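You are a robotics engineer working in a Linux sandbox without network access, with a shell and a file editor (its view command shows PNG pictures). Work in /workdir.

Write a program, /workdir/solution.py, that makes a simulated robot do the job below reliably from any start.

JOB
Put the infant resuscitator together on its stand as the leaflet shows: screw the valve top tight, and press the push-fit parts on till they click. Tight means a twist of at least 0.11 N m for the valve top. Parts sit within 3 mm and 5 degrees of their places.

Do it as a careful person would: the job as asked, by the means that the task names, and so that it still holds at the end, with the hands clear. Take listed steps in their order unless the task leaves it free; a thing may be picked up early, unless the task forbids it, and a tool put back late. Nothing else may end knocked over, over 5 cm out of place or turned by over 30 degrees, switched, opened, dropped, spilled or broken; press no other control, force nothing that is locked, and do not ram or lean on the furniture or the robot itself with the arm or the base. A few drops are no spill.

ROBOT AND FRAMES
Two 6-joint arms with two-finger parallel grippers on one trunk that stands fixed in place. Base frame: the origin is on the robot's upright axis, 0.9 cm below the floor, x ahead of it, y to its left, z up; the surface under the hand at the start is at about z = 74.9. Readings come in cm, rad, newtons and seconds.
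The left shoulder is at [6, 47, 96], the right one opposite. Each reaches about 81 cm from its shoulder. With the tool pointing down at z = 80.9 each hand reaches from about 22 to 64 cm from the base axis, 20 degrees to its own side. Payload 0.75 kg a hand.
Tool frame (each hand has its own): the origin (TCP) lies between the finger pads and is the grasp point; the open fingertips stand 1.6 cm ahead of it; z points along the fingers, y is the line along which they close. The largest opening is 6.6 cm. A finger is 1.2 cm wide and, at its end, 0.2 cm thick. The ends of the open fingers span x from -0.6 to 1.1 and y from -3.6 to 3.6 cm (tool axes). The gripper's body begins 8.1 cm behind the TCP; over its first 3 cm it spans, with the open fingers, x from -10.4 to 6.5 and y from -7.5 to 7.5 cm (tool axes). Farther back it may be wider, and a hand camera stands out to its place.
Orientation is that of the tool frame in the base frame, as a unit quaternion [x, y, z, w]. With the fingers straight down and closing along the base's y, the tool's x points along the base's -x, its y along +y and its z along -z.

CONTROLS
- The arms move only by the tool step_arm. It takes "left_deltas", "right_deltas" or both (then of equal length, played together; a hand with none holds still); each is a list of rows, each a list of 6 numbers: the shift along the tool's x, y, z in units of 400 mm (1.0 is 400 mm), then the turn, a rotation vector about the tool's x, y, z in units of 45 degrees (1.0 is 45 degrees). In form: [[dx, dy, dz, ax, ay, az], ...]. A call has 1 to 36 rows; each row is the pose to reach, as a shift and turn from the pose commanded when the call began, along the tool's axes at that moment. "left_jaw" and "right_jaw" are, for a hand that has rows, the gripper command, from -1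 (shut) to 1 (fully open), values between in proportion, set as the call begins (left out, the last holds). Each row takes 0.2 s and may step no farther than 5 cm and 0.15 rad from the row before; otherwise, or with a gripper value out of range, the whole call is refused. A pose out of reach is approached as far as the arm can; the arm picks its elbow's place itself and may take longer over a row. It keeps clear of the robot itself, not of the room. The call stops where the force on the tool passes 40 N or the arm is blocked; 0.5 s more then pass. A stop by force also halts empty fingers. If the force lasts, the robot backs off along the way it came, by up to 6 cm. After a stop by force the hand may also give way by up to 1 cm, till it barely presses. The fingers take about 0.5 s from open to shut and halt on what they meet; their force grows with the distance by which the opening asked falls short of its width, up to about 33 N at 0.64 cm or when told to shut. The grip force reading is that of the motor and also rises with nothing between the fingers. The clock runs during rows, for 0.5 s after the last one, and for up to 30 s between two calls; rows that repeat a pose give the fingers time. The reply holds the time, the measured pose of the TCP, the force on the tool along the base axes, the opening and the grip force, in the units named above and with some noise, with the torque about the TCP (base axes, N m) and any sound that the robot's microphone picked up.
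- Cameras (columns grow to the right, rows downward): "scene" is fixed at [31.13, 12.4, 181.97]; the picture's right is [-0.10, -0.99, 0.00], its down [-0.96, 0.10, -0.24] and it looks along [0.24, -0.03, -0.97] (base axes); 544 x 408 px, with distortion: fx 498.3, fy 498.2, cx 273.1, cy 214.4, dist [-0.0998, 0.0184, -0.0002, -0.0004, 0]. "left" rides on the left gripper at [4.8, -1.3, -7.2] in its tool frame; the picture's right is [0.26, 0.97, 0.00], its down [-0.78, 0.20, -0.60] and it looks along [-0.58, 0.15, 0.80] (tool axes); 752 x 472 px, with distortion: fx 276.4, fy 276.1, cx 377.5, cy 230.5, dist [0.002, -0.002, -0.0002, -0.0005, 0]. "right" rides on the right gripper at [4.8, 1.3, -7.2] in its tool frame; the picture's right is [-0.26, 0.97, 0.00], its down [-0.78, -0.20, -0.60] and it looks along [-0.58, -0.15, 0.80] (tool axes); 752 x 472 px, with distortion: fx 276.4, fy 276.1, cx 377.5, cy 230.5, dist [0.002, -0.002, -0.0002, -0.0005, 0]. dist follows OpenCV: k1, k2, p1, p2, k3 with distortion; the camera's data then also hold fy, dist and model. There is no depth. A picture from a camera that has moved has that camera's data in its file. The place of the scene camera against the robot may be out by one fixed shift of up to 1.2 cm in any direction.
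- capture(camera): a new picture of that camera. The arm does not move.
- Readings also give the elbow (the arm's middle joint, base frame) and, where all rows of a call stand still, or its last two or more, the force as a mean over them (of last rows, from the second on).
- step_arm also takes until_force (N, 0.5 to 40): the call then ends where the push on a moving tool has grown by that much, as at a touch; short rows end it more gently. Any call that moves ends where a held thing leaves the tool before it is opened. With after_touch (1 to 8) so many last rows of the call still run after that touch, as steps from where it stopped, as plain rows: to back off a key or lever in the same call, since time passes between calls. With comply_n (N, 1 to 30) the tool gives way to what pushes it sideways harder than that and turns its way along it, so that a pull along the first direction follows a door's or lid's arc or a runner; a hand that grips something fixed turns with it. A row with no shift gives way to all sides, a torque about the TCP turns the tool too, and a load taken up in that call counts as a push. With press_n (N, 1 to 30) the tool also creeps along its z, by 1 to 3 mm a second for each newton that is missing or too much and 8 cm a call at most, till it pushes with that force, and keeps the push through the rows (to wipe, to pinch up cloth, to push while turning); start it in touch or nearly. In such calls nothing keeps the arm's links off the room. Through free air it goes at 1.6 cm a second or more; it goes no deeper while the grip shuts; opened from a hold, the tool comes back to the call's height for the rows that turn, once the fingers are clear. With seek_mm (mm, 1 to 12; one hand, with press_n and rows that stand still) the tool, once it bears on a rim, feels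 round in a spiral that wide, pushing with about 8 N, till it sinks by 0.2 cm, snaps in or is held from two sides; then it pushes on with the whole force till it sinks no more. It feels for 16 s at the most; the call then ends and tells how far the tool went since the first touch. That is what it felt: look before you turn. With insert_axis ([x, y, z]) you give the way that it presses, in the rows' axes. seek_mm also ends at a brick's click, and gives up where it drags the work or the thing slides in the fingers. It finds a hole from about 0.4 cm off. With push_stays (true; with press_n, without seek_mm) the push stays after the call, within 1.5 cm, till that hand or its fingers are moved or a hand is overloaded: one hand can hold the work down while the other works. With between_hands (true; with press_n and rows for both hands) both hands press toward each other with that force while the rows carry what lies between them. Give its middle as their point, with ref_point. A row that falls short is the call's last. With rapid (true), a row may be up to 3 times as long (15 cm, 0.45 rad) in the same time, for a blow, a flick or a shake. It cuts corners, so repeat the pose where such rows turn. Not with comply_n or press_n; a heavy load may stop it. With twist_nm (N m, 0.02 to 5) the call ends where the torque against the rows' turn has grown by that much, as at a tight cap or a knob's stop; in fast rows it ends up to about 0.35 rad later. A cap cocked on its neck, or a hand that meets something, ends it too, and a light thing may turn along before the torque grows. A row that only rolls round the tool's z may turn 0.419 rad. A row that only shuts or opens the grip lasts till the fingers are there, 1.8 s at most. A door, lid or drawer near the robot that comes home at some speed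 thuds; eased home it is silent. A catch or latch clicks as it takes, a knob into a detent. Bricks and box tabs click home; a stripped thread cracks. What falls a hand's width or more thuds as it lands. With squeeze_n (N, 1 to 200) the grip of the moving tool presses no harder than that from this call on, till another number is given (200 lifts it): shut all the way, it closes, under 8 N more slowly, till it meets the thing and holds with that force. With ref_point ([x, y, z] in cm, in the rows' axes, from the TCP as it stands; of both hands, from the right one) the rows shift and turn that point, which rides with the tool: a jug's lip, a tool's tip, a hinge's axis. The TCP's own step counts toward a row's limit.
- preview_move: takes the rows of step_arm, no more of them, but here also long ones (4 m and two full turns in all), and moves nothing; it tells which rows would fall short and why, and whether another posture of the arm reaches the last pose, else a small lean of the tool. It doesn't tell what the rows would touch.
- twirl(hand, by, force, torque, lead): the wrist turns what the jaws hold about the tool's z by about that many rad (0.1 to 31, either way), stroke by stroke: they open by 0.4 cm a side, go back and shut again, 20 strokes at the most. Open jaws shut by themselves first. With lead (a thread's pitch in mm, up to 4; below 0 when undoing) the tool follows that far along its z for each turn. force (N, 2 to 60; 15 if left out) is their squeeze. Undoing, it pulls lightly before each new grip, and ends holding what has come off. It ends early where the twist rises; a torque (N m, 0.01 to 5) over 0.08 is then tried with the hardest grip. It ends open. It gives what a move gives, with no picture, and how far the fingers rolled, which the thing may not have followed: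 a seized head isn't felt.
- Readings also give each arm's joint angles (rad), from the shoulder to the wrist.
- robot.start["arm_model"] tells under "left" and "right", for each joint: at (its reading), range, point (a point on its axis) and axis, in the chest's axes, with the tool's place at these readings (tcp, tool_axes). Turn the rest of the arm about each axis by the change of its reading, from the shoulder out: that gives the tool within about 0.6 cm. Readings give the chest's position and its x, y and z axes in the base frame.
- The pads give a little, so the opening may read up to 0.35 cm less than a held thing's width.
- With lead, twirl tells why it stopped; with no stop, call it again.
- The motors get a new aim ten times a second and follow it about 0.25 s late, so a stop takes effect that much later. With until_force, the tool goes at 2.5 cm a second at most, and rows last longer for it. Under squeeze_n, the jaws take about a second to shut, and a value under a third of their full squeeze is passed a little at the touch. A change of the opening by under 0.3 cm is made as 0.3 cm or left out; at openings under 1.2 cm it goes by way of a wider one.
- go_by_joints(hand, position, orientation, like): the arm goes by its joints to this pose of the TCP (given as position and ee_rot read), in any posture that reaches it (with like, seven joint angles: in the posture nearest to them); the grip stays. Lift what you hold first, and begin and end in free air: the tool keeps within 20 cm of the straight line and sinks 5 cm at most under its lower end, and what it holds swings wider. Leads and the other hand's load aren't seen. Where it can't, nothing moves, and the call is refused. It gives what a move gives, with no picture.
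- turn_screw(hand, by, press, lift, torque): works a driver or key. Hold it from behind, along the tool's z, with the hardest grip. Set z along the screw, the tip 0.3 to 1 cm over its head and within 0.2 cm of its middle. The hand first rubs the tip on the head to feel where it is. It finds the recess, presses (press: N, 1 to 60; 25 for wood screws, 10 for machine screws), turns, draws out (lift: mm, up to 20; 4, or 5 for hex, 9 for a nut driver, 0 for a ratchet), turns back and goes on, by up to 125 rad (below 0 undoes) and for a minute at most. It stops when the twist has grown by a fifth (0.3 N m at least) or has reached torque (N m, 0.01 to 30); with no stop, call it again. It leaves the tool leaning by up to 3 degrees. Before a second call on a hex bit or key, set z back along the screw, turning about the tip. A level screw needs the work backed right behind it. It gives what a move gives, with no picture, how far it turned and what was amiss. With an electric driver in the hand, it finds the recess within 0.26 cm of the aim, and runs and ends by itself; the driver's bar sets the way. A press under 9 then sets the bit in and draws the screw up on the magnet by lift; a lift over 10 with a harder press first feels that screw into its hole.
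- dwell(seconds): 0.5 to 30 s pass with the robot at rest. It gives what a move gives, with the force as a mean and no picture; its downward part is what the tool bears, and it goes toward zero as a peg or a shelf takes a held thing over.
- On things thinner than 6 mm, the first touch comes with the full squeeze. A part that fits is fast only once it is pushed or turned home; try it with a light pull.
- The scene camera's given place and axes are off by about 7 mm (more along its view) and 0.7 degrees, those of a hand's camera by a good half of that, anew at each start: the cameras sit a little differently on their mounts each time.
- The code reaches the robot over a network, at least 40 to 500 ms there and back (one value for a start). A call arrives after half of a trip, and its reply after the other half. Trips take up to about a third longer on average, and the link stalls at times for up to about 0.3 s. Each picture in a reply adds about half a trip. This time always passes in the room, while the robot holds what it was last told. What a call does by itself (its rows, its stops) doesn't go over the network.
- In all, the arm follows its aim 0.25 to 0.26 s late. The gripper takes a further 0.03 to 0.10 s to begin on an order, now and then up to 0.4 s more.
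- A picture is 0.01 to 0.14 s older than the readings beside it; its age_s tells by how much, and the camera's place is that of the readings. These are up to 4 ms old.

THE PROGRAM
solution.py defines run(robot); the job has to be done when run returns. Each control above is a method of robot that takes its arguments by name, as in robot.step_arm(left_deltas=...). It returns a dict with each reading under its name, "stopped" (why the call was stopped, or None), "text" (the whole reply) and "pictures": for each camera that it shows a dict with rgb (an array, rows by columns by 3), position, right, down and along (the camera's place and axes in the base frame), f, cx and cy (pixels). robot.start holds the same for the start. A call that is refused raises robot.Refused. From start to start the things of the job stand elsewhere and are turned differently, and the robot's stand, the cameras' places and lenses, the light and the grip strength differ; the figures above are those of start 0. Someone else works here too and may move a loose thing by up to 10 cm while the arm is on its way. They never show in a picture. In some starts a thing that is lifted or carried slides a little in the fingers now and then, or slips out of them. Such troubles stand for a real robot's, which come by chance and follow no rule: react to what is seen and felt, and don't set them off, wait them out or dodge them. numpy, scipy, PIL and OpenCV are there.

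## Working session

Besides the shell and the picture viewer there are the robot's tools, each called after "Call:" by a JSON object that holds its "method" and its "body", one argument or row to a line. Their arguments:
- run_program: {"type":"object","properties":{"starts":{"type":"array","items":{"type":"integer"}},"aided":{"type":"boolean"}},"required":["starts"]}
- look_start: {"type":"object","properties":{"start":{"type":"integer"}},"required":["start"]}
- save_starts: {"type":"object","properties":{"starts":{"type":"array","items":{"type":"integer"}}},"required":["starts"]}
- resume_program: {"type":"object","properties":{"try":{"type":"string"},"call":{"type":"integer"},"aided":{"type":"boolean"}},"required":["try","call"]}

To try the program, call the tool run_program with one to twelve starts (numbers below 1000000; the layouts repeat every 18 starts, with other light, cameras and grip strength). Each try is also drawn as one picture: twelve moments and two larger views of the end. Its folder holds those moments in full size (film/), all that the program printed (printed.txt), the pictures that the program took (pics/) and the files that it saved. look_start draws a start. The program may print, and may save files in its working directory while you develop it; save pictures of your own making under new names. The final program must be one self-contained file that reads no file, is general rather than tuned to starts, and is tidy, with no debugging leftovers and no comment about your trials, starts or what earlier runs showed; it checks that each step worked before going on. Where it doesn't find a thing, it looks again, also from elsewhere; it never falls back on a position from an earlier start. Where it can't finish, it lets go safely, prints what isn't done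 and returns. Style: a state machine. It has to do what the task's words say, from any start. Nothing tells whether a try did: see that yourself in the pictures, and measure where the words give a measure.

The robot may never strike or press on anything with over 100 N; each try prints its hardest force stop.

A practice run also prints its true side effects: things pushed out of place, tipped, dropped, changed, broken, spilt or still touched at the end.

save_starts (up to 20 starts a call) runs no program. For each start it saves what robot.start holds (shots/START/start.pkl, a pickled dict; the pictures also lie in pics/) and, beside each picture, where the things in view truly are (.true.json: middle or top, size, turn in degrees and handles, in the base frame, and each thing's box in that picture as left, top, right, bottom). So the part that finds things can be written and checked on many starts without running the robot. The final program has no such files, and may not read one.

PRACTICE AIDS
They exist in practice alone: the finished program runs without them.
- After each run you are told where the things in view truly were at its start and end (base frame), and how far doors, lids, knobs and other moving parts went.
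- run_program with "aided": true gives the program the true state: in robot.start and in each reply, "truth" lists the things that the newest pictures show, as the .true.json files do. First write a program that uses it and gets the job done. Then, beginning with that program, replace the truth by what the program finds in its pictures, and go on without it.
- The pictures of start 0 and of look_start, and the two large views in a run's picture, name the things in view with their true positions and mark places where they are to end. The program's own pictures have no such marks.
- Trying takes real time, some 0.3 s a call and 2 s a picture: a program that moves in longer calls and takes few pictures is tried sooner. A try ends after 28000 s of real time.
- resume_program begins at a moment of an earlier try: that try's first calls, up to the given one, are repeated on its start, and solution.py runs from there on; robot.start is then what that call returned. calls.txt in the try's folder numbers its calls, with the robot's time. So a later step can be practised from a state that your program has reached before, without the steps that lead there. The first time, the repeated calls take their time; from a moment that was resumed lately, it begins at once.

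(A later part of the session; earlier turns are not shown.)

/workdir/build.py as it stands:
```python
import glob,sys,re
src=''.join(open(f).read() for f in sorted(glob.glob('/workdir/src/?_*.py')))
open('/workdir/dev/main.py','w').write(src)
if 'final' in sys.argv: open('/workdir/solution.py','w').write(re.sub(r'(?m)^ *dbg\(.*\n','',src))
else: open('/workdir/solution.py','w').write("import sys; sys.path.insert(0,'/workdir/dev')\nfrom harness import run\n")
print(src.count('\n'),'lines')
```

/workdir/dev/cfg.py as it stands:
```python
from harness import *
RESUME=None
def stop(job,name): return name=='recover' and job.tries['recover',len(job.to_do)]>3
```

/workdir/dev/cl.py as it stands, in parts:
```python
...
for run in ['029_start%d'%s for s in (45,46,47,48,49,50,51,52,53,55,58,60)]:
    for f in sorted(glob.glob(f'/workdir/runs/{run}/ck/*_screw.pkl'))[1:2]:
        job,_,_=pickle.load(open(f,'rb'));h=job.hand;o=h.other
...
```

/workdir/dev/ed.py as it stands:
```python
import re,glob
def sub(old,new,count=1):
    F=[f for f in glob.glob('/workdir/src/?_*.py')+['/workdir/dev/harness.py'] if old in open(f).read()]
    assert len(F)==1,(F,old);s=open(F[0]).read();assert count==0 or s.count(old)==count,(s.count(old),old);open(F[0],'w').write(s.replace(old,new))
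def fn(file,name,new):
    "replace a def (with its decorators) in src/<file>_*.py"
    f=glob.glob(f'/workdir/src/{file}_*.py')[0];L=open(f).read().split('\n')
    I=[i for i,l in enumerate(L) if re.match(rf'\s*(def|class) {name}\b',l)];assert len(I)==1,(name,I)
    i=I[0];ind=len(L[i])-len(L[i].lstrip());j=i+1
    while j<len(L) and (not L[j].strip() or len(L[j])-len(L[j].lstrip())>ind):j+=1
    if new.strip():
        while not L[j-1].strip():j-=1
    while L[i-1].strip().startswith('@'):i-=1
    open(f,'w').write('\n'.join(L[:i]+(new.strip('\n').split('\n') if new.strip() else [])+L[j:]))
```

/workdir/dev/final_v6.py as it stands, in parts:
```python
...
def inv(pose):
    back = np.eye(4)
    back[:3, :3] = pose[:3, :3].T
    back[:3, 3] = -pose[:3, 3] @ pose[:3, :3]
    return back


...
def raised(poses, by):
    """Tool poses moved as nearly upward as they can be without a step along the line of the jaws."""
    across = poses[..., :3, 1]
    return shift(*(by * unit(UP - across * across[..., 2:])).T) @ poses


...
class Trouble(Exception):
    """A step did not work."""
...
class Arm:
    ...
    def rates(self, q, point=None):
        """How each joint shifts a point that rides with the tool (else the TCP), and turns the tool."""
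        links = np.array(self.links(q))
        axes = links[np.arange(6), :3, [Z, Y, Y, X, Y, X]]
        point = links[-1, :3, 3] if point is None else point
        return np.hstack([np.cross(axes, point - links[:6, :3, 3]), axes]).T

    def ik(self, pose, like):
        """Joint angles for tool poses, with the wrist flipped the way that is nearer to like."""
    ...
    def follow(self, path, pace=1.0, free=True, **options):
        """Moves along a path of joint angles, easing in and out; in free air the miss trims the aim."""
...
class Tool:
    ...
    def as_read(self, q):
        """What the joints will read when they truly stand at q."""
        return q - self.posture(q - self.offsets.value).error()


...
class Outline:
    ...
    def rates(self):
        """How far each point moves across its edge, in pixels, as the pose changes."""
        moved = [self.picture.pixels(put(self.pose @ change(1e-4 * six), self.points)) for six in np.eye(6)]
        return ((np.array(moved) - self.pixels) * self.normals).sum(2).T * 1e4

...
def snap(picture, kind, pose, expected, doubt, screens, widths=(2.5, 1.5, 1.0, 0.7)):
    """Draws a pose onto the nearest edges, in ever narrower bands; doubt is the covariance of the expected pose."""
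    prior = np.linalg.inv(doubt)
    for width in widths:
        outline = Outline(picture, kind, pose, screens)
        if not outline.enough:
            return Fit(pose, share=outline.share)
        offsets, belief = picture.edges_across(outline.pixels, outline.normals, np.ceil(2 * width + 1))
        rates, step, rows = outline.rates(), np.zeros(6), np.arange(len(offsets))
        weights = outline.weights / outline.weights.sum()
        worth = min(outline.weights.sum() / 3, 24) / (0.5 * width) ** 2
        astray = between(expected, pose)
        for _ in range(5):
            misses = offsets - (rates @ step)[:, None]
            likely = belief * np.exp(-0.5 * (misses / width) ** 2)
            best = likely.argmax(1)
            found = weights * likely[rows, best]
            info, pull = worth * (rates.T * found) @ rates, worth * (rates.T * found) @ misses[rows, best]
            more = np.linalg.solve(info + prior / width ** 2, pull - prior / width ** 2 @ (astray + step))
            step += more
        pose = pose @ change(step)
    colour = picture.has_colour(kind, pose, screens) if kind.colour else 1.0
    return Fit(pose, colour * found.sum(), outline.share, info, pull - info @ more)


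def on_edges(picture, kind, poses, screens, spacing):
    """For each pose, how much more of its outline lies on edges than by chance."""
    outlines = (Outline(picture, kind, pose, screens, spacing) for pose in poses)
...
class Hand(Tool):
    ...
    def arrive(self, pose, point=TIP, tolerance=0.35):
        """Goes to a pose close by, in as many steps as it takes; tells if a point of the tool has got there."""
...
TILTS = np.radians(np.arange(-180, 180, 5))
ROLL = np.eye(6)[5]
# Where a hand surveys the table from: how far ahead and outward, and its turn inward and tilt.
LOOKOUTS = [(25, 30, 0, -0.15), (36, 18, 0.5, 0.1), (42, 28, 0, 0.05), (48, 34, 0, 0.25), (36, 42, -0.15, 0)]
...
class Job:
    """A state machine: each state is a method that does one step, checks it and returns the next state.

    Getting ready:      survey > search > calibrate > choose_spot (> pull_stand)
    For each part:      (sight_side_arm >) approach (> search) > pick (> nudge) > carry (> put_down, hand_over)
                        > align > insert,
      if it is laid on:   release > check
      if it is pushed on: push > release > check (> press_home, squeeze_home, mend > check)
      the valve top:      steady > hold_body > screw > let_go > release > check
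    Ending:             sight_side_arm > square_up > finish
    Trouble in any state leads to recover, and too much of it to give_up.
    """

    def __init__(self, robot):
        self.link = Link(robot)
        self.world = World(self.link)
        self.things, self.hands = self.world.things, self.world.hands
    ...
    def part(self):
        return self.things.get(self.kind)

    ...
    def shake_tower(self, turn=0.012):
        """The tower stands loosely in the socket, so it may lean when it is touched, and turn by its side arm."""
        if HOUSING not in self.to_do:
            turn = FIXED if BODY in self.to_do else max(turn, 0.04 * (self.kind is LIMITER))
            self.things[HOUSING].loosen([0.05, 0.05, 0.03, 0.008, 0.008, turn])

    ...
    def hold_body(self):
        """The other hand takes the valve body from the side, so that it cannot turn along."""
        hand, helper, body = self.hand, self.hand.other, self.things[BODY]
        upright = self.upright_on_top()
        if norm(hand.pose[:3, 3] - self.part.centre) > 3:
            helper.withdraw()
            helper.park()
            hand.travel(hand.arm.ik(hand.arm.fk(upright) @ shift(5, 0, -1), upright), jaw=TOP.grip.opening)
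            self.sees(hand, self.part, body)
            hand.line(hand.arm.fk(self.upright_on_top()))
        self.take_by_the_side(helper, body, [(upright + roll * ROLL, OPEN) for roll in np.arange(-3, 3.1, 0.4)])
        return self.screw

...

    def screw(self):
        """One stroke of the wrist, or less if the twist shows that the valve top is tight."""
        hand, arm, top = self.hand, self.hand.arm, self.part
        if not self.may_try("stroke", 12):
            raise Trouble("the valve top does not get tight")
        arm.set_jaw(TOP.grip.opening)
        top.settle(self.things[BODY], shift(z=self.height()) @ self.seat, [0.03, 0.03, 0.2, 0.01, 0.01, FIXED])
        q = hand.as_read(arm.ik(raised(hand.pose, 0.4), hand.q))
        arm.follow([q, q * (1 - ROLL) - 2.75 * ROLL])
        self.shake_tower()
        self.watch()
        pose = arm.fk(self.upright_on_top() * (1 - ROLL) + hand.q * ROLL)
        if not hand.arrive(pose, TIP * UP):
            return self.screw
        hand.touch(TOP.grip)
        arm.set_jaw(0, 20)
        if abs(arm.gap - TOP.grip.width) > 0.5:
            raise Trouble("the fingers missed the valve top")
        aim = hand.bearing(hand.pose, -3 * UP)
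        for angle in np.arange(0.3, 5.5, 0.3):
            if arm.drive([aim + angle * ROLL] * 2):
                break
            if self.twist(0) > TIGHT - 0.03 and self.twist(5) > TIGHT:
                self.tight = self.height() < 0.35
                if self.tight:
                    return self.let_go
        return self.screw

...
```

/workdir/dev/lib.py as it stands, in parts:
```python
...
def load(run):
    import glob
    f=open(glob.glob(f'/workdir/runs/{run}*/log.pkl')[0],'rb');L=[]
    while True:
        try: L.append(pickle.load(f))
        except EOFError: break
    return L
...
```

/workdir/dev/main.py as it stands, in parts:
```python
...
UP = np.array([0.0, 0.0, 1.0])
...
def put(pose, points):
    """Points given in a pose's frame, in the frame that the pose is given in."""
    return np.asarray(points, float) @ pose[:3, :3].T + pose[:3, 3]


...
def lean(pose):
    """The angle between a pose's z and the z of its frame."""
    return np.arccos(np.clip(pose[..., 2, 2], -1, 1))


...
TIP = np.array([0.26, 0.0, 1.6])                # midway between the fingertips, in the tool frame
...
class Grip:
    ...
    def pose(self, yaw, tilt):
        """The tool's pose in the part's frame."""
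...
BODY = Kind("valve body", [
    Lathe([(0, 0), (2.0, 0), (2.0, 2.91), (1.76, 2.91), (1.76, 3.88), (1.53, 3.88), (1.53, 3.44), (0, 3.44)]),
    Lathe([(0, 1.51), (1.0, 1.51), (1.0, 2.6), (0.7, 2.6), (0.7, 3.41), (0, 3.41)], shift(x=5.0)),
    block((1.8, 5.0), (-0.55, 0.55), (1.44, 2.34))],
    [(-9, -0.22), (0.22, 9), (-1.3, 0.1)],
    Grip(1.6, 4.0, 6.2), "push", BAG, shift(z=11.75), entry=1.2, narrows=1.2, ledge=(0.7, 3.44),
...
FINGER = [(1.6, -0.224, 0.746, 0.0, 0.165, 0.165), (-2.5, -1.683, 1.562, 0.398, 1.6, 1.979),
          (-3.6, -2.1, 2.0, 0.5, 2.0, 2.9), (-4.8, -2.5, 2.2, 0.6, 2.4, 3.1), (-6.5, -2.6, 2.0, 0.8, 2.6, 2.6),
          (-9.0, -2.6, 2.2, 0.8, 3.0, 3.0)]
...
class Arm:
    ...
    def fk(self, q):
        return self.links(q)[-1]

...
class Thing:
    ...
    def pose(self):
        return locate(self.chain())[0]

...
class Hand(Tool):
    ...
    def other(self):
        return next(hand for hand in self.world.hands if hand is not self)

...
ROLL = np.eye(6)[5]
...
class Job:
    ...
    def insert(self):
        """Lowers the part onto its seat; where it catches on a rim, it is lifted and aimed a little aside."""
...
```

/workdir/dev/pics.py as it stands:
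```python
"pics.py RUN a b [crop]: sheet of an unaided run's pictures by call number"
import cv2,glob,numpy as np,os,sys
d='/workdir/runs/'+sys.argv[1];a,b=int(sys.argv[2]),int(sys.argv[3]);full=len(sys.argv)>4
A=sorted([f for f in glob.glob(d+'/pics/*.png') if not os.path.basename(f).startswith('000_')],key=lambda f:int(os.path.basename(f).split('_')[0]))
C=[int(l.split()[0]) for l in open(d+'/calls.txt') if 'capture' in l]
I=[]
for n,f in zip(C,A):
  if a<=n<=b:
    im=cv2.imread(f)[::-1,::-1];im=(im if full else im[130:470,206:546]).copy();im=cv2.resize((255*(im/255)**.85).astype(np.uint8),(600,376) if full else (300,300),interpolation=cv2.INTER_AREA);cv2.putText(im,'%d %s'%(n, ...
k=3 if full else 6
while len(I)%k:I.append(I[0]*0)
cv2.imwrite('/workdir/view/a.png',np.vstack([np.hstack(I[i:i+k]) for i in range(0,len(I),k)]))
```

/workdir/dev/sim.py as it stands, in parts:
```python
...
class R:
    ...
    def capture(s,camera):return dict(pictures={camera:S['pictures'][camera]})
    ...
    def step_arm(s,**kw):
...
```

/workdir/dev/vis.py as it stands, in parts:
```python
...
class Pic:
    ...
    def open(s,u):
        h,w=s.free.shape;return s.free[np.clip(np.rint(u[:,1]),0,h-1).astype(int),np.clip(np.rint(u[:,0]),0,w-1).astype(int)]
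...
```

```bash
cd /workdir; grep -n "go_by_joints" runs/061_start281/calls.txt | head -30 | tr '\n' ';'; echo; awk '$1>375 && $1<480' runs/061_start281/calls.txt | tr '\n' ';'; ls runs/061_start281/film
```

```text
1:1 1.0 s go_by_joints;5:5 13.1 s go_by_joints;443:443 1071.8 s go_by_joints;444:444 1073.4 s go_by_joints;447:447 1081.3 s go_by_joints;448:448 1082.5 s go_by_joints;465:465 1157.1 s go_by_joints;466:466 1158.3 s go_by_joints;467:467 1159.5 s go_by_joints;484:484 1226.9 s go_by_joints;485:485 1228.1 s go_by_joints;500:500 1288.4 s go_by_joints;501:501 1289.6 s go_by_joints;534:534 1411.9 s go_by_joints;535:535 1413.1 s go_by_joints;570:570 1540.0 s go_by_joints;571:571 1541.1 s go_by_joints;606:606 1670.2 s go_by_joints;607:607 1671.3 s go_by_joints;644:644 1803.5 s go_by_joints;645:645 1804.7 s go_by_joints;680:680 1926.4 s go_by_joints;681:681 1927.6 s go_by_joints;
376 916.3 s capture;377 917.2 s capture;378 918.2 s capture;379 919.1 s capture;380 920.0 s capture;381 922.1 s step_arm;382 923.7 s step_arm;383 925.3 s step_arm;384 926.8 s step_arm;385 929.0 s step_arm;386 935.3 s step_arm;387 941.2 s step_arm;388 941.7 s capture;389 946.4 s step_arm;390 946.9 s capture;391 950.8 s step_arm;392 952.4 s step_arm;393 954.1 s step_arm;394 955.7 s step_arm;395 957.3 s step_arm;396 958.8 s step_arm;397 960.4 s step_arm;398 962.0 s step_arm;399 963.5 s step_arm;400 965.1 s step_arm;401 966.6 s step_arm;402 968.4 s step_arm;403 970.0 s step_arm;404 971.5 s step_arm;405 973.3 s step_arm;406 974.9 s step_arm;407 976.5 s step_arm;408 980.8 s step_arm;409 982.8 s step_arm;410 984.7 s step_arm;411 991.3 s step_arm;412 991.8 s capture;413 992.7 s capture;414 1000.6 s step_arm;415 1007.7 s step_arm;416 1014.7 s step_arm;417 1016.2 s step_arm;418 1017.8 s step_arm;419 1019.6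 s step_arm;420 1024.3 s step_arm;421 1027.7 s step_arm;422 1029.5 s step_arm;423 1031.2 s step_arm;424 1033.0 s step_arm;425 1034.8 s step_arm;426 1036.5 s step_arm;427 1038.3 s step_arm;428 1040.0 s step_arm;429 1041.8 s step_arm;430 1043.6 s step_arm;431 1045.3 s step_arm;432 1047.1 s step_arm;433 1048.9 s step_arm;434 1050.6 s step_arm;435 1052.4 s step_arm;436 1054.2 s step_arm;437 1055.9 s step_arm;438 1057.7 s step_arm;439 1059.4 s step_arm;440 1061.6 s step_arm;441 1068.1 s step_arm;442 1070.6 s step_arm;443 1071.8 s go_by_joints;444 1073.4 s go_by_joints;445 1075.5 s step_arm;446 1080.1 s step_arm;447 1081.3 s go_by_joints;448 1082.5 s go_by_joints;449 1086.9 s step_arm;450 1093.9 s step_arm;451 1100.8 s step_arm;452 1103.8 s step_arm;453 1110.0 s step_arm;454 1116.0 s step_arm;455 1124.0 s step_arm;456 1124.4 s capture;457 1132.6 s step_arm;458 1133.0 s capture;459 1133.8 s capture;460 1141.6 s step_arm;461 1142.1 s capture;462 1142.8 s capture;463 1150.9 s step_arm;464 1156.0 s step_arm;465 1157.1 s go_by_joints;466 1158.3 s go_by_joints;467 1159.5 s go_by_joints;468 1166.3 s step_arm;469 1172.8 s step_arm;470 1178.0 s step_arm;471 1183.0 s step_arm;472 1183.5 s capture;473 1188.7 s step_arm;474 1193.7 s step_arm;475 1194.2 s capture;476 1194.9 s capture;477 1202.1 s step_arm;478 1202.5 s capture;479 1203.2 s capture;00_0s.png
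01_45s.png
02_146s.png
03_242s.png
04_390s.png
05_609s.png
06_847s.png
07_1101s.png
08_1317s.png
09_1569s.png
10_1830s.png
11_2065s.png
```

View /workdir/runs/061_start281/film.png

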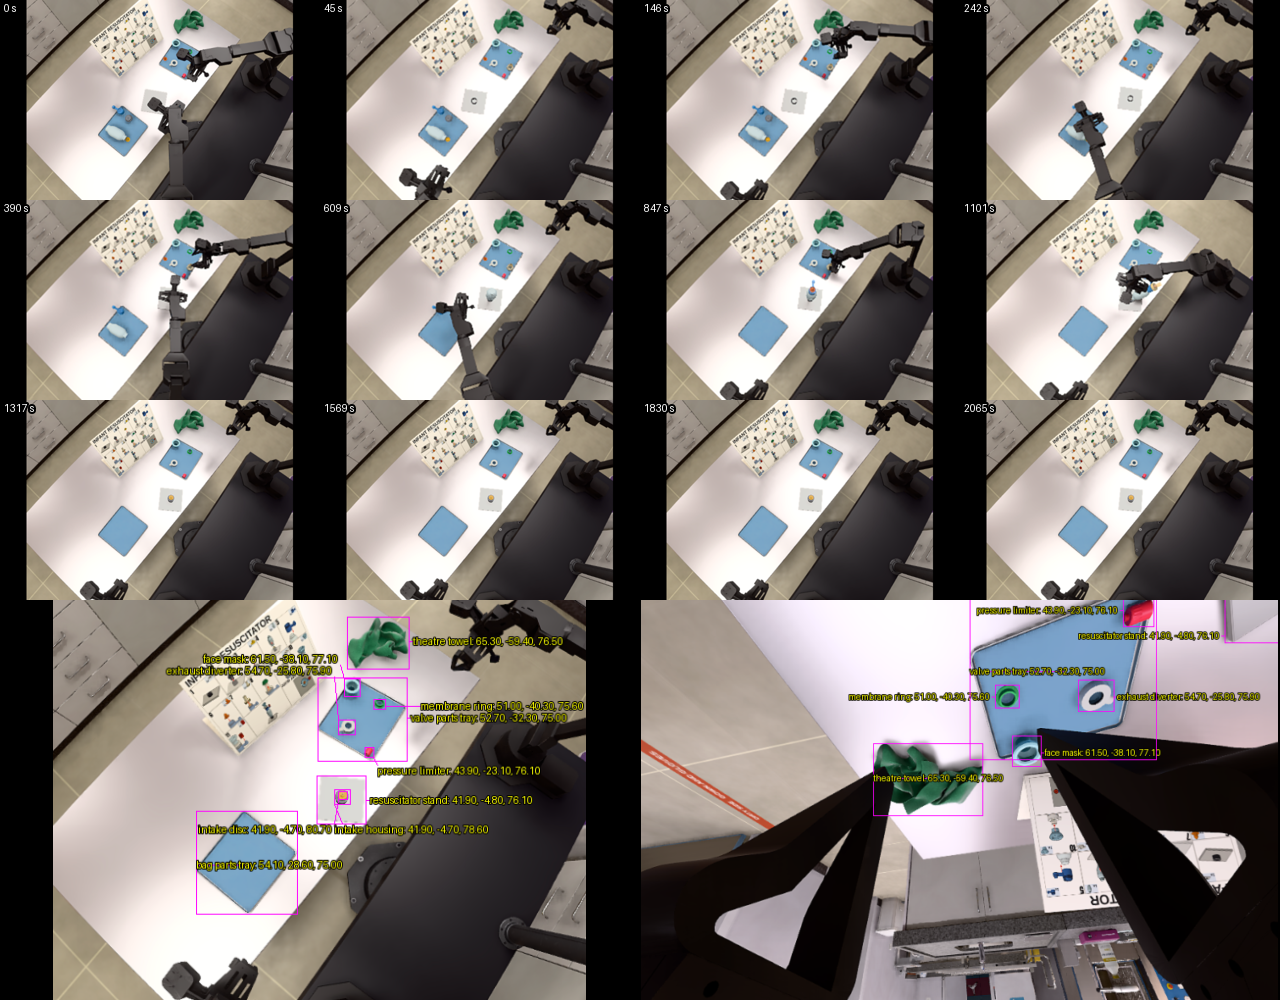

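```bash
cd /workdir && python dev/pics.py 057_start281 379 462 full; grep -n "capture" runs/061_start281/calls.txt | awk -F: '$1>=379 && $1<=462{printf "%s ",$1}'
```

```text
379 380 388 390 412 413 456 458 459 461 462 Traceback (most recent call last):
  File "/workdir/dev/pics.py", line 5, in <module>
    C=[int(l.split()[0]) for l in open(d+'/calls.txt') if 'capture' in l]
                                  ~~~~^^^^^^^^^^^^^^^^
FileNotFoundError: [Errno 2] No such file or directory: '/workdir/runs/057_start281/calls.txt'
```

View /workdir/view/a.png

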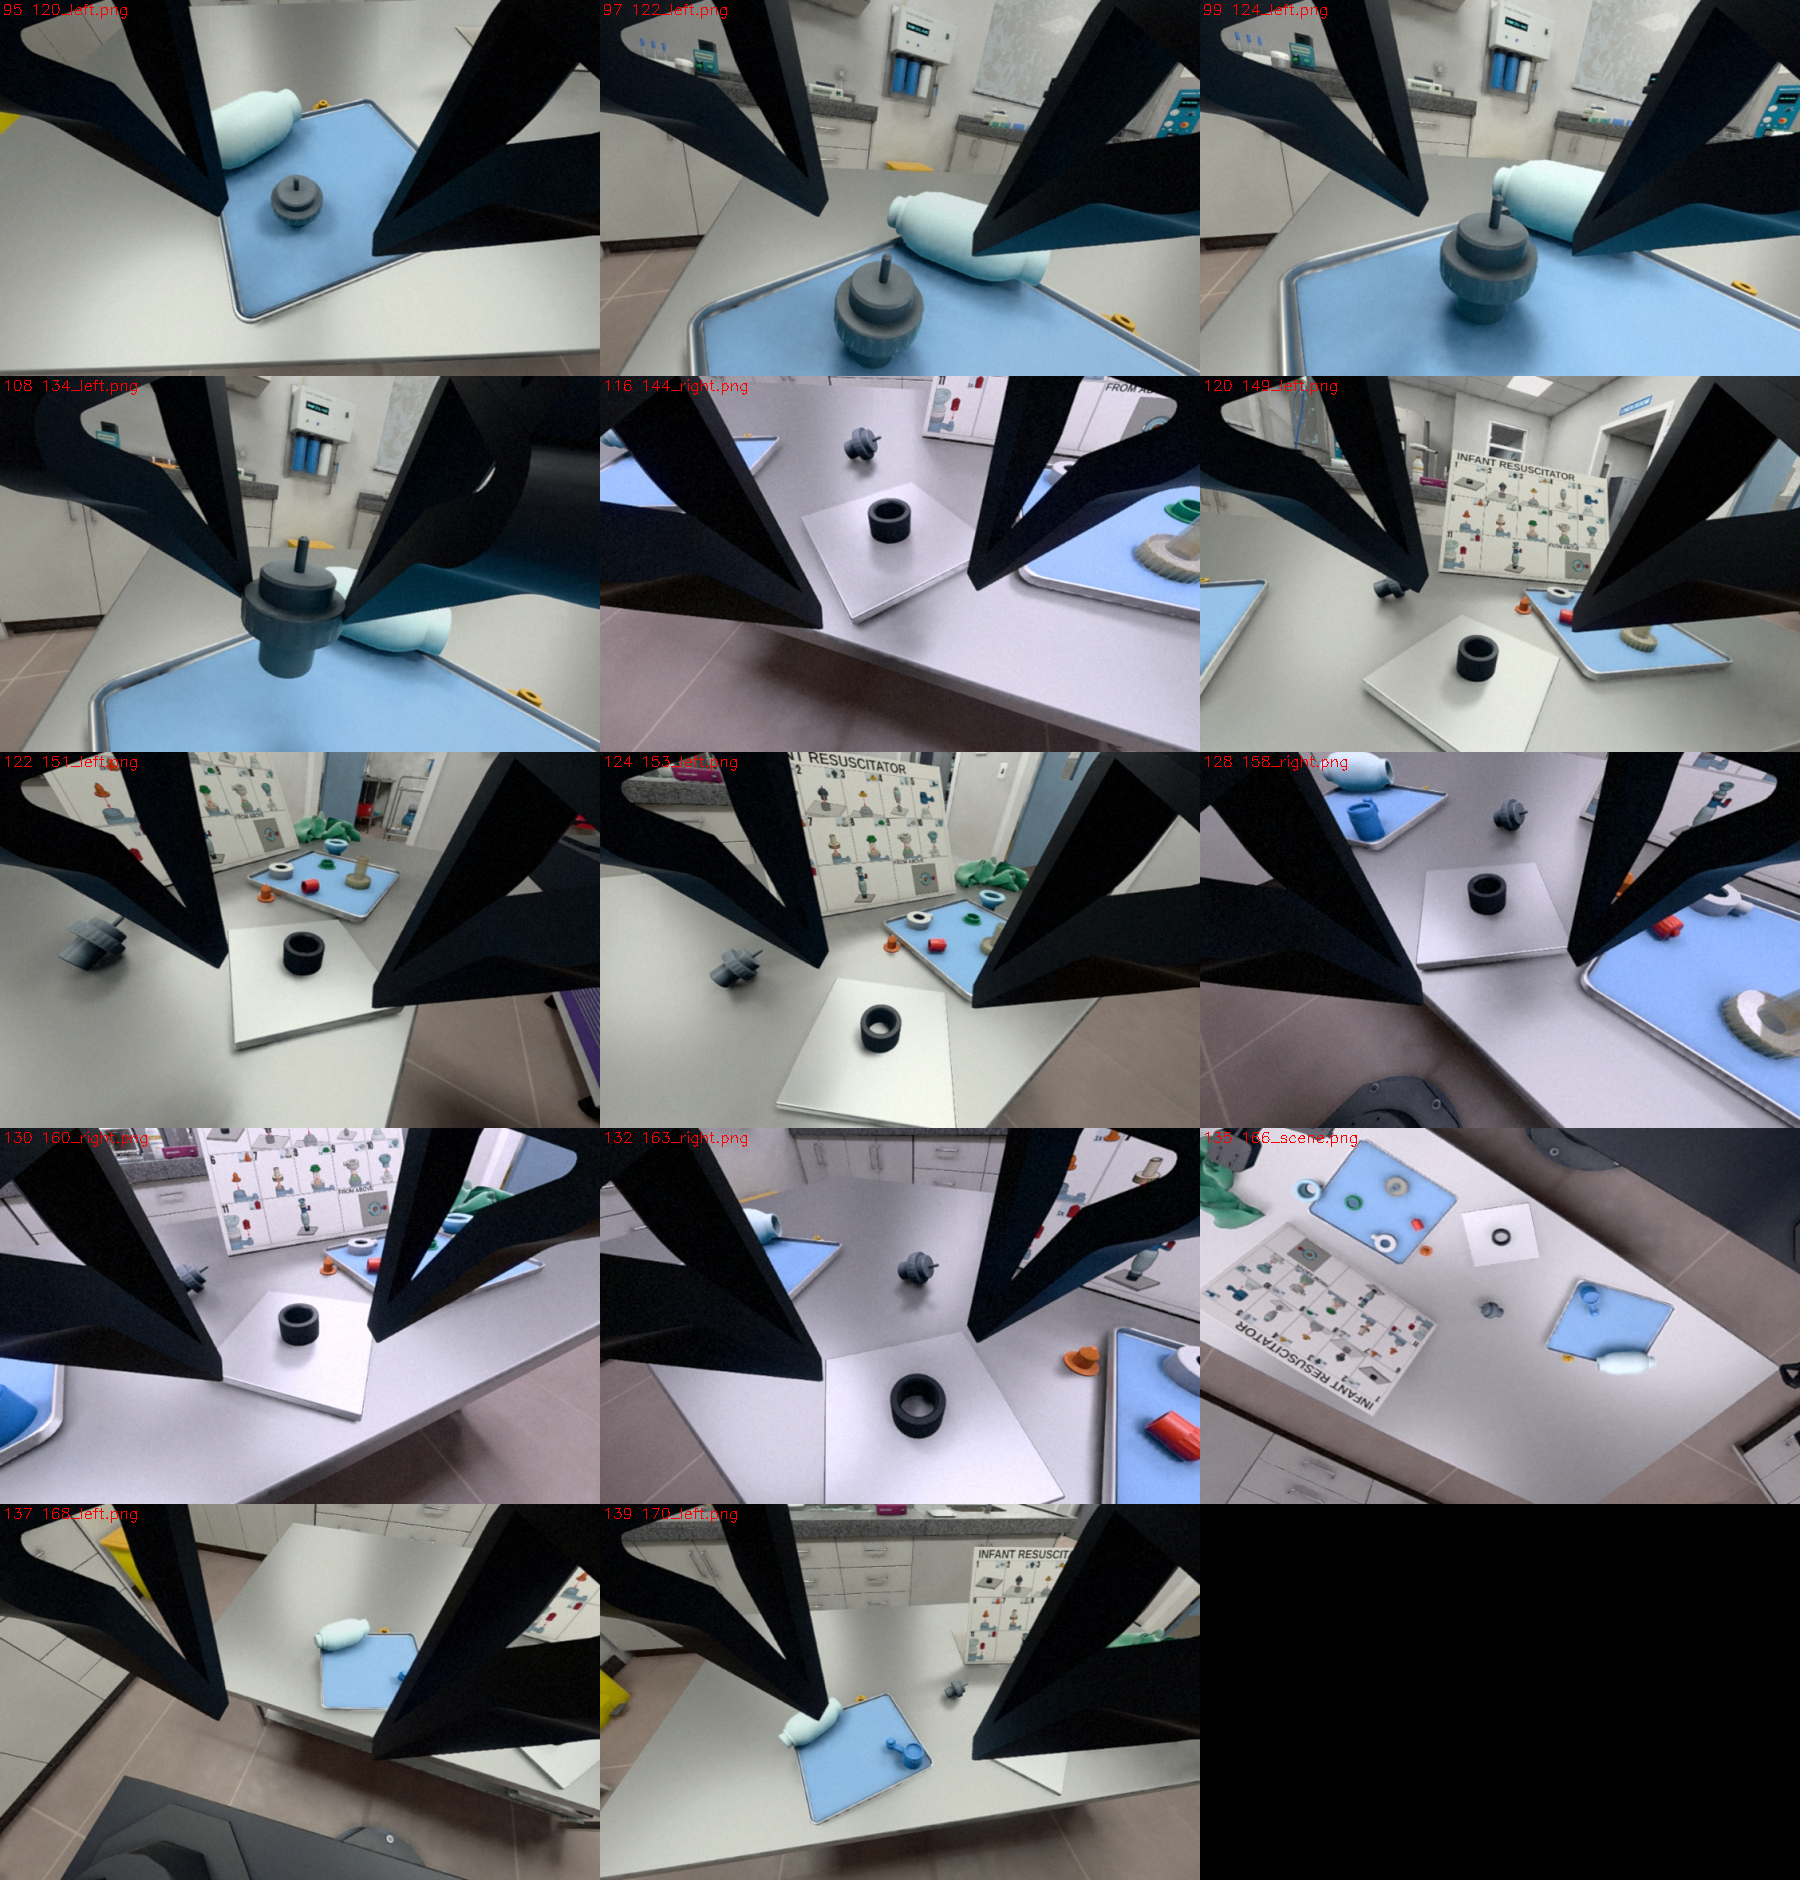

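```bash
cd /workdir && python dev/pics.py 061_start281 379 459 full && cp view/a.png view/s281.png
```

```text
(no output)
```

View /workdir/view/s281.png

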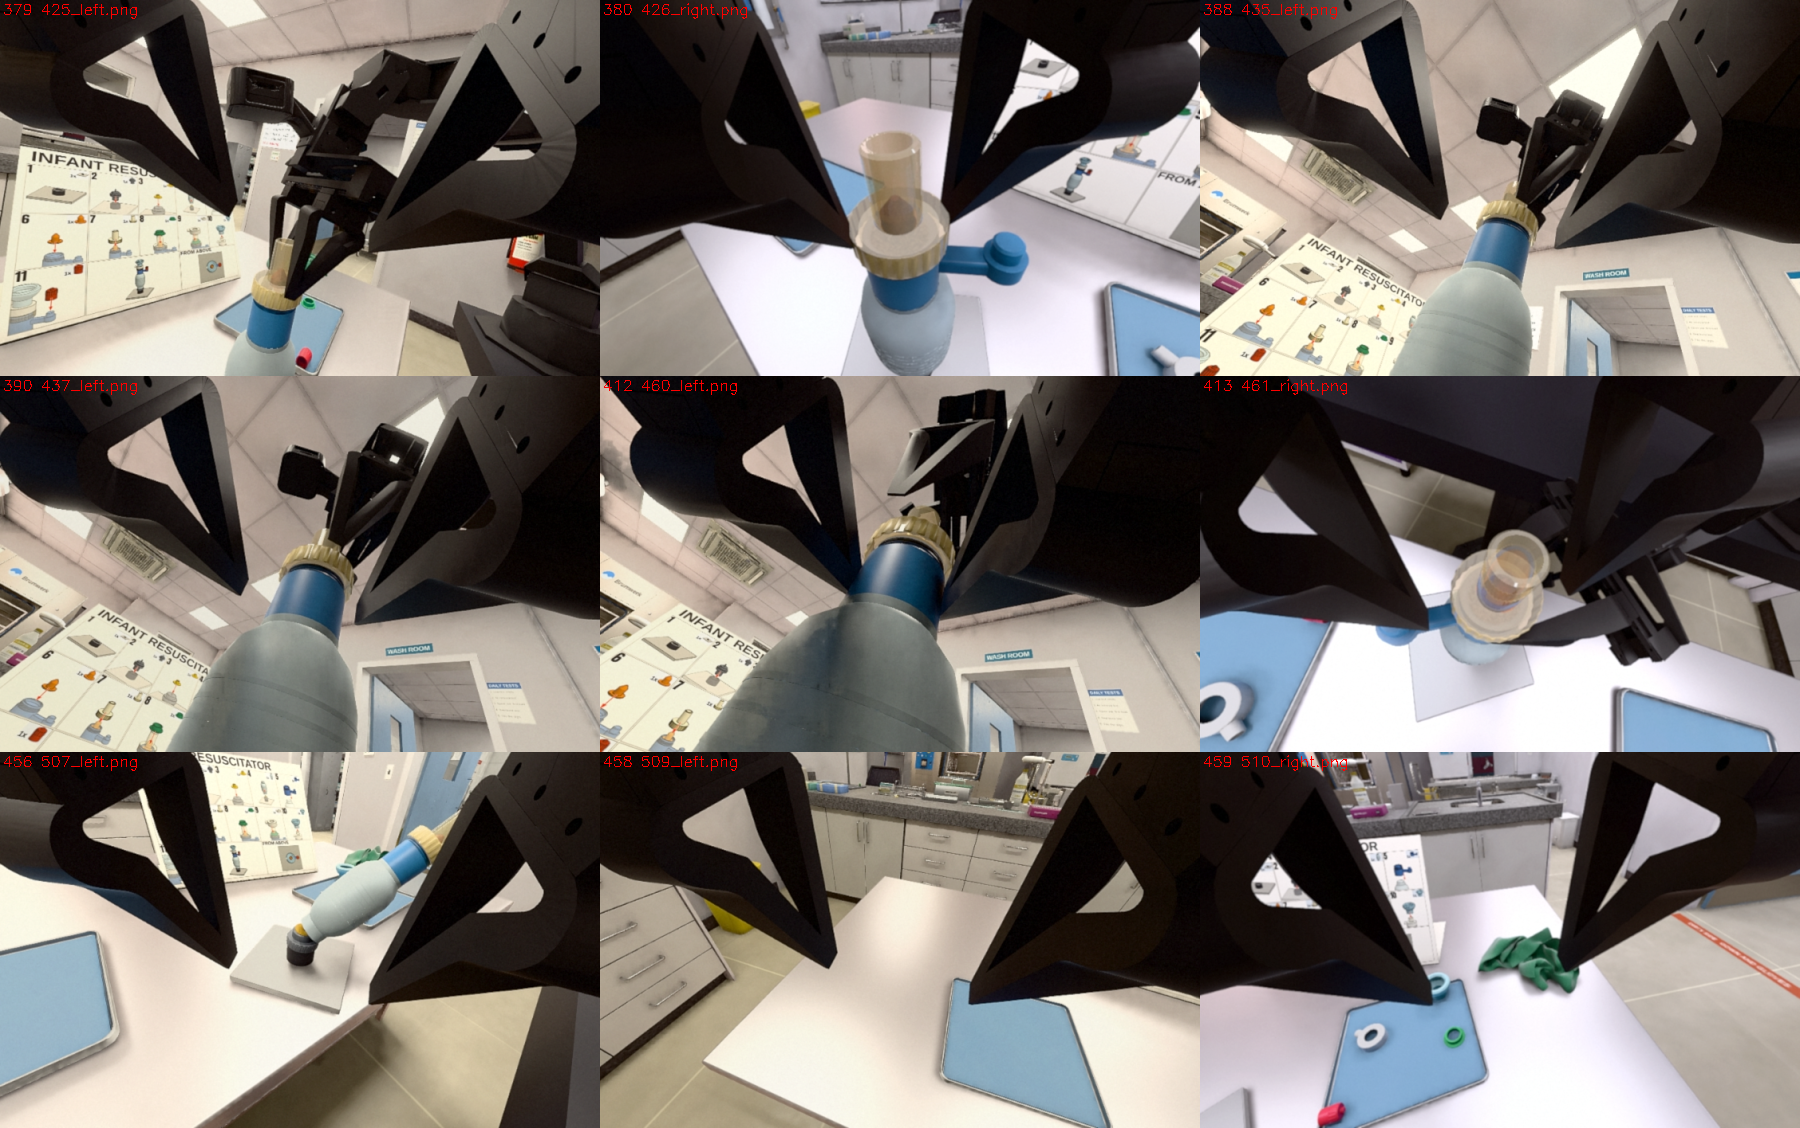

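```bash
cd /workdir; ls runs/0{32,33,35,37,38}_*/ck/*_screw.pkl 2>/dev/null | wc -l; cat > dev/q281.py <<'E'
import sys;sys.path.insert(0,'/workdir/dev')
from harness import *
def pts(hand,q,gap):
    P=[]
    for z in np.arange(1.6,-6,-.1):
        c=np.array(FINGER)[::-1];x0,x1,i,o0,o1=(np.interp(z,c[:,0],k) for k in c.T[1:])
        P+=[(x0+(x1-x0)*t,s*(gap/2+y),z) for t in np.linspace(0,1,7) for y in (i,o0+(o1-o0)*t) for s in(-1,1)]
    return put(hand.arm.fk(q),np.array(P))
for d in sorted(glob.glob('/workdir/runs/03[2358]_*')):
    F=sorted(glob.glob(d+'/ck/*_screw.pkl'))
    if not F or not os.path.exists(d+'/moves.txt'):continue
    M=np.loadtxt(d+'/moves.txt');out=[]
    for f in F:
        try:j,_,_=pickle.load(open(f,'rb'))
        except Exception as e:out.append('x');continue
        h=j.hand;R=M[(abs(M[:,12]+2.75)<1e-6)&(M[:,0]==(h.side=='left'))]
        if not len(R):continue
        r=R[abs(R[:,1:7]-h.arm.q).sum(1).argmin()];off=h.q-h.arm.q;z0=j.things[BODY].pose[2,3]
        z=[put(h.arm.fk(q+off),TIP*UP)[2]-z0 for q in (h.arm.q,r[1:7],r[19:25])]
        T=cKDTree(pts(h.other,h.other.q,h.other.arm.gap));q=r[19:25]+off
        c=min(T.query(pts(h,q*(1-ROLL)+a*ROLL,6.4))[0].min() for a in np.arange(-2.75,2.7,.05))
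        out.append('%.2f/%.2f/%.2f c%.2f'%(*z,c))
    o=j.hand.other
    print(d[14:],j.hand.side[0],'hz %.2f xz %.2f zz %.2f lean %.0f'%(put(o.pose,TIP)[2]-z0,o.pose[2,0],o.pose[2,2],np.degrees(np.pi-lean(j.hand.pose))),*out,sep='  ')
E
python build.py final >/dev/null; cd /tmp && OMP_NUM_THREADS=1 timeout 400 python /workdir/dev/q281.py 2>&1 | tail -60
```

```text
49
038_start143  r  hz 1.74 xz -0.98 zz 0.18 lean 0  3.86/3.86/4.23 c1.13  4.07/4.01/4.81 c2.05  4.08/3.97/4.61 c1.67  3.52/3.52/4.23 c1.49
038_start144  l  hz 1.70 xz -0.98 zz 0.17 lean 1  3.93/3.88/4.30 c1.72  3.55/3.46/3.53 c0.90  3.50/3.59/3.47 c0.79  3.81/3.95/4.24 c1.48
038_start145  r  hz 1.42 xz -0.98 zz 0.18 lean 0  3.75/3.75/4.26 c1.68  3.83/3.82/4.30 c1.76  3.52/3.52/4.06 c1.56  3.59/3.53/4.06 c1.60
038_start146  r  hz 1.73 xz -0.98 zz 0.18 lean 1  4.06/4.06/4.66 c1.64  3.79/3.62/4.29 c1.67  4.01/3.92/4.75 c1.80  3.75/3.70/4.41 c1.70
038_start147  r  hz 1.66 xz -0.98 zz 0.18 lean 0  3.94/3.94/4.34 c1.15  4.18/4.18/4.62 c1.72  3.74/3.74/4.60 c2.07  3.42/3.39/3.52 c0.82
038_start149  r  hz 1.60 xz -0.98 zz 0.18 lean 0  3.93/3.93/4.32 c1.78  3.65/3.32/3.94 c1.37  3.39/3.39/3.85 c1.23  3.43/3.43/3.83 c1.12
038_start150  r  hz 1.59 xz -0.99 zz 0.16 lean 0  4.24/4.24/4.62 c1.87  3.73/3.70/4.23 c1.66  3.62/3.65/4.21 c1.61  3.69/3.72/4.23 c1.57
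038_start151  l  hz 1.95 xz -0.98 zz 0.18 lean 1  3.80/3.80/4.44 c1.92  4.12/4.12/4.82 c2.31  4.37/4.30/4.73 c1.67  3.40/3.41/3.92 c1.35  4.48/4.58/5.19 c2.24
038_start153  l  hz 1.60 xz -0.98 zz 0.18 lean 1  3.95/3.95/4.65 c2.08  3.84/3.84/4.51 c1.76  3.61/3.63/4.26 c1.60  3.50/3.37/3.66 c1.00
038_start205  r  hz 1.39 xz -0.99 zz 0.15 lean 0  3.85/3.85/4.32 c1.74  3.39/3.21/3.33 c0.87  3.51/3.49/3.19 c0.81  3.98/3.97/4.72 c2.19
038_start206  l  hz 1.64 xz -0.98 zz 0.18 lean 0  3.81/3.81/3.60 c0.87  3.97/3.96/4.06 c1.24  3.53/3.58/3.81 c0.88  3.50/3.36/3.22 c0.52
038_start211  r  hz 1.62 xz -0.98 zz 0.17 lean 0  4.00/4.00/4.45 c1.45  3.72/3.38/3.57 c1.03  3.56/3.41/3.71 c1.10  3.58/3.39/3.69 c1.04
```

```bash
cd /workdir && cat > /tmp/e.py <<'E'
import sys;sys.path.insert(0,'/workdir/dev')
from ed import *
sub("ROLL = np.eye(6)[5]\n","LIFT, ROLL = np.eye(6)[[1, 5]]  # the shoulder's joint that lifts the arm, and the wrist's last one\n")
sub('''    def screw(self):
        """One stroke of the wrist, or less if the twist shows that the valve top is tight."""
        hand, arm, top = self.hand, self.hand.arm, self.part
''','''    def wind_back(self):
        """Lifts the open fingers well clear of the other hand's, and rolls the wrist back for a stroke."""
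        hand, arm, top = self.hand, self.hand.arm, self.part
''')
sub('''        q = hand.as_read(arm.ik(raised(hand.pose, 0.4), hand.q))
        arm.follow([q, q * (1 - ROLL) - 2.75 * ROLL])
        self.shake_tower()
''','''        for _ in range(5):
            lacking = top.pose[2, 3] + 1.8 - put(hand.pose, TIP)[2]
            if lacking < 0.35:
                arm.follow([arm.q * (1 - ROLL) - 2.75 * ROLL])
                return self.screw
            arm.follow([arm.q + LIFT * lacking / (arm.rates(arm.q)[2] @ LIFT)], 0.2)
            dbg('lift', lacking, put(hand.pose, TIP)[2] - top.pose[2, 3])
        raise Trouble("the fingers do not come clear of the valve top")

    def screw(self):
        """One stroke of the wrist, or less if the twist shows that the valve top is tight."""
        hand, arm = self.hand, self.hand.arm
        dbg('wound', put(hand.pose, TIP * UP) - self.part.pose[:3, 3])
        self.shake_tower()
''')
sub('''np.arange(-3, 3.1, 0.4)])
        return self.screw''','''np.arange(-3, 3.1, 0.4)])
        return self.wind_back''')
sub('''        if not hand.arrive(pose, TIP * UP):
            return self.screw''','''        if not hand.arrive(pose, TIP * UP):
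            return self.wind_back''')
sub('''                    return self.let_go
        return self.screw''','''                    return self.let_go
        return self.wind_back''')
sub("steady > hold_body > screw > let_go","steady > hold_body > wind_back > screw (these two again till tight) > let_go")
E
python /tmp/e.py && python build.py final && python /tmp/lint.py; awk 'length>120' solution.py; grep -n "self.screw\b" solution.py
cat > solution.py <<'E'
import numpy as np
from scipy.spatial.transform import Rotation
def run(robot):
    f=open('probe.txt','w')
    def show(t,o):print(t,o['right_joint angles'][6],o['right_position'],o['right_ft_force'],o['right_torque'],o['left_position'],o['left_ft_force'],o.get('heard'),o['stopped'],file=f,flush=True)
    def roll(a,n):return robot.step_arm(right_deltas=[[0,0,0,0,0,a*(i+1)/n/(np.pi/4)] for i in range(n)])
    o=robot.start;show('start',o);robot.capture(camera='left');robot.capture(camera='right');a0=a=o['right_joint angles'][6]
    for k in range(16):
        o=roll(-.1,2);a-=.1;show('low',o)
        if o['stopped'] or abs(o['right_torque'][2])>.2 or abs(o['right_joint angles'][6]-a)>.025:break
    for c in ('left','right','scene'):robot.capture(camera=c)
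    o=roll(.6,6);show('back',o)
    R=Rotation.from_quat(o['right_ee_rot']);r=np.array(o['right_position'])-[6,-47,96];ax=np.cross(r,[0,0,1]);ax*=2.2/(ax@ax)
    d=np.r_[R.inv().apply(np.cross(ax,r))/40,R.inv().apply(ax)/(np.pi/4)]
    o=robot.step_arm(right_deltas=[(d*s).tolist() for s in (.25,.5,.75,1,1)]);show('lift',o)
    for k in range(8):
        if o['right_joint angles'][6]<-2.4:break
        o=roll(-.3,3);show('high',o)
        if k==1:robot.capture(camera='left');robot.capture(camera='right')
        if o['stopped']:break
E
```

```text
2614 lines
unused local carry {'effects'}
undefined set()
unused global []
unused attr set()
2490:                return self.screw
```

Call:
{"method": "resume_program", "body": {
  "try": "061_start281",
  "call": 441
}}

```text
start 281: the program ran to its end; ended at 1091 s after 18 calls; force stops 0; side effects: resus body is still touched; picture: runs/062_start281/film.png
truly, at the start (base frame, cm): resuscitator stand middle [49.6, 2.5, 76.1], turned -154.0 degrees; intake housing middle [55.3, 20.5, 78.1], turned 82.0 degrees; intake disc middle [48.4, 31.1, 75.7], turned -87.0 degrees; lip valve middle [61.3, -25.7, 76.3], turned 179.0 degrees; membrane ring middle [51.0, -40.3, 75.6], turned -172.0 degrees; resuscitator bag middle [55.8, 31.9, 78.2], turned -172.0 degrees; valve body middle [64.4, 20.2, 77.1], turned 7.0 degrees; valve top middle [44.2, -30.2, 77.6], turned -115.0 degrees; exhaust diverter middle [54.7, -25.8, 75.9], turned -119.0 degrees; face mask middle [61.5, -38.1, 77.1], turned -51.0 degrees; pressure limiter middle [44.1, -23.0, 76.1], turned -161.0 degrees; valve parts tray middle [52.7, -32.3, 75.0], turned -86.0 degrees; bag parts tray middle [54.1, 28.6, 75.0], turned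 -91.0 degrees
truly, at the end (base frame, cm): resuscitator stand middle [41.8, -4.9, 76.1], turned -149.0 degrees; lip valve middle [42.0, -5.2, 95.6], turned -135.0 degrees; membrane ring middle [51.0, -40.3, 75.6], turned -172.0 degrees; resuscitator bag middle [41.9, -5.0, 85.7], turned 84.0 degrees; valve body middle [42.9, -6.9, 93.0], turned -63.0 degrees; valve top middle [42.0, -5.2, 96.8], turned -17.0 degrees; exhaust diverter middle [54.7, -25.8, 75.9], turned -119.0 degrees; face mask middle [61.5, -38.1, 77.1], turned -51.0 degrees; valve parts tray middle [52.7, -32.3, 75.0], turned -86.0 degrees; bag parts tray middle [54.1, 28.6, 75.0], turned -91.0 degrees
```

```bash
cd /workdir && cp solution.py dev/probe281.py && cp dev/final_v6.py solution.py; d=$(ls -d runs/*_start281 | tail -1); echo $d; cat $d/probe.txt; ls $d/pics | tail -12
```

```text
runs/062_start281
start -0.065 [43.78, -5.06, 96.4] [15.3, 15.4, 3.6] [0.04, -0.06, -0.93] [38.83, -6.32, 93.2] [-5.0, -3.9, 3.6] None None
low -0.164 [43.6, -4.9, 96.49] [10.7, 13.1, 1.7] [0.0, 0.12, -0.87] [38.53, -6.49, 93.26] [-5.2, -2.9, 4.9] None None
back 0.365 [43.78, -5.75, 95.98] [1.0, -4.5, -5.0] [0.33, -0.34, -0.32] [39.58, -5.83, 93.02] [-4.2, -1.1, 2.4] None None
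lift 0.349 [42.2, -4.72, 96.5] [1.9, 3.4, -4.8] [0.11, -0.25, -0.03] [41.16, -4.75, 92.79] [-1.1, -0.8, 2.1] None None
high 0.044 [42.13, -4.75, 96.75] [12.1, 13.4, 1.3] [-0.03, -0.01, -0.04] [41.16, -4.74, 92.79] [-1.3, 0.6, 0.7] None None
high -0.255 [42.11, -4.77, 96.98] [16.0, 18.8, 5.0] [-0.23, 0.17, 0.01] [41.17, -4.74, 92.79] [-0.7, -0.1, 2.2] None None
high -0.553 [42.13, -4.78, 97.1] [15.3, 16.5, 4.1] [-0.23, 0.13, 0.03] [41.17, -4.74, 92.79] [-1.3, -0.1, 1.4] None None
high -0.855 [42.15, -4.82, 96.79] [3.4, 4.9, -2.9] [0.14, -0.21, -0.06] [41.17, -4.74, 92.79] [-0.6, 0.1, 1.7] None None
high -1.154 [42.13, -4.82, 96.79] [18.4, 20.8, 4.3] [-0.22, 0.14, -0.05] [41.17, -4.74, 92.79] [-1.4, 0.1, 1.5] None None
high -1.457 [42.11, -4.8, 97.28] [0.3, 0.9, -2.8] [0.02, -0.15, -0.06] [41.17, -4.74, 92.79] [-1.3, 0.2, 1.4] None None
high -1.756 [42.19, -4.76, 97.39] [11.9, 14.3, 4.1] [-0.25, 0.09, -0.03] [41.17, -4.74, 92.78] [-1.2, -0.6, 1.2] None None
high -2.056 [42.1, -4.85, 96.96] [5.7, 6.5, -1.5] [-0.02, -0.07, -0.02] [41.17, -4.74, 92.78] [-1.1, -0.5, 2.0] None None
493_right.json
493_right.png
495_left.json
495_left.png
496_right.json
496_right.png
497_scene.json
497_scene.png
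502_left.json
502_left.png
503_right.json
503_right.png
```

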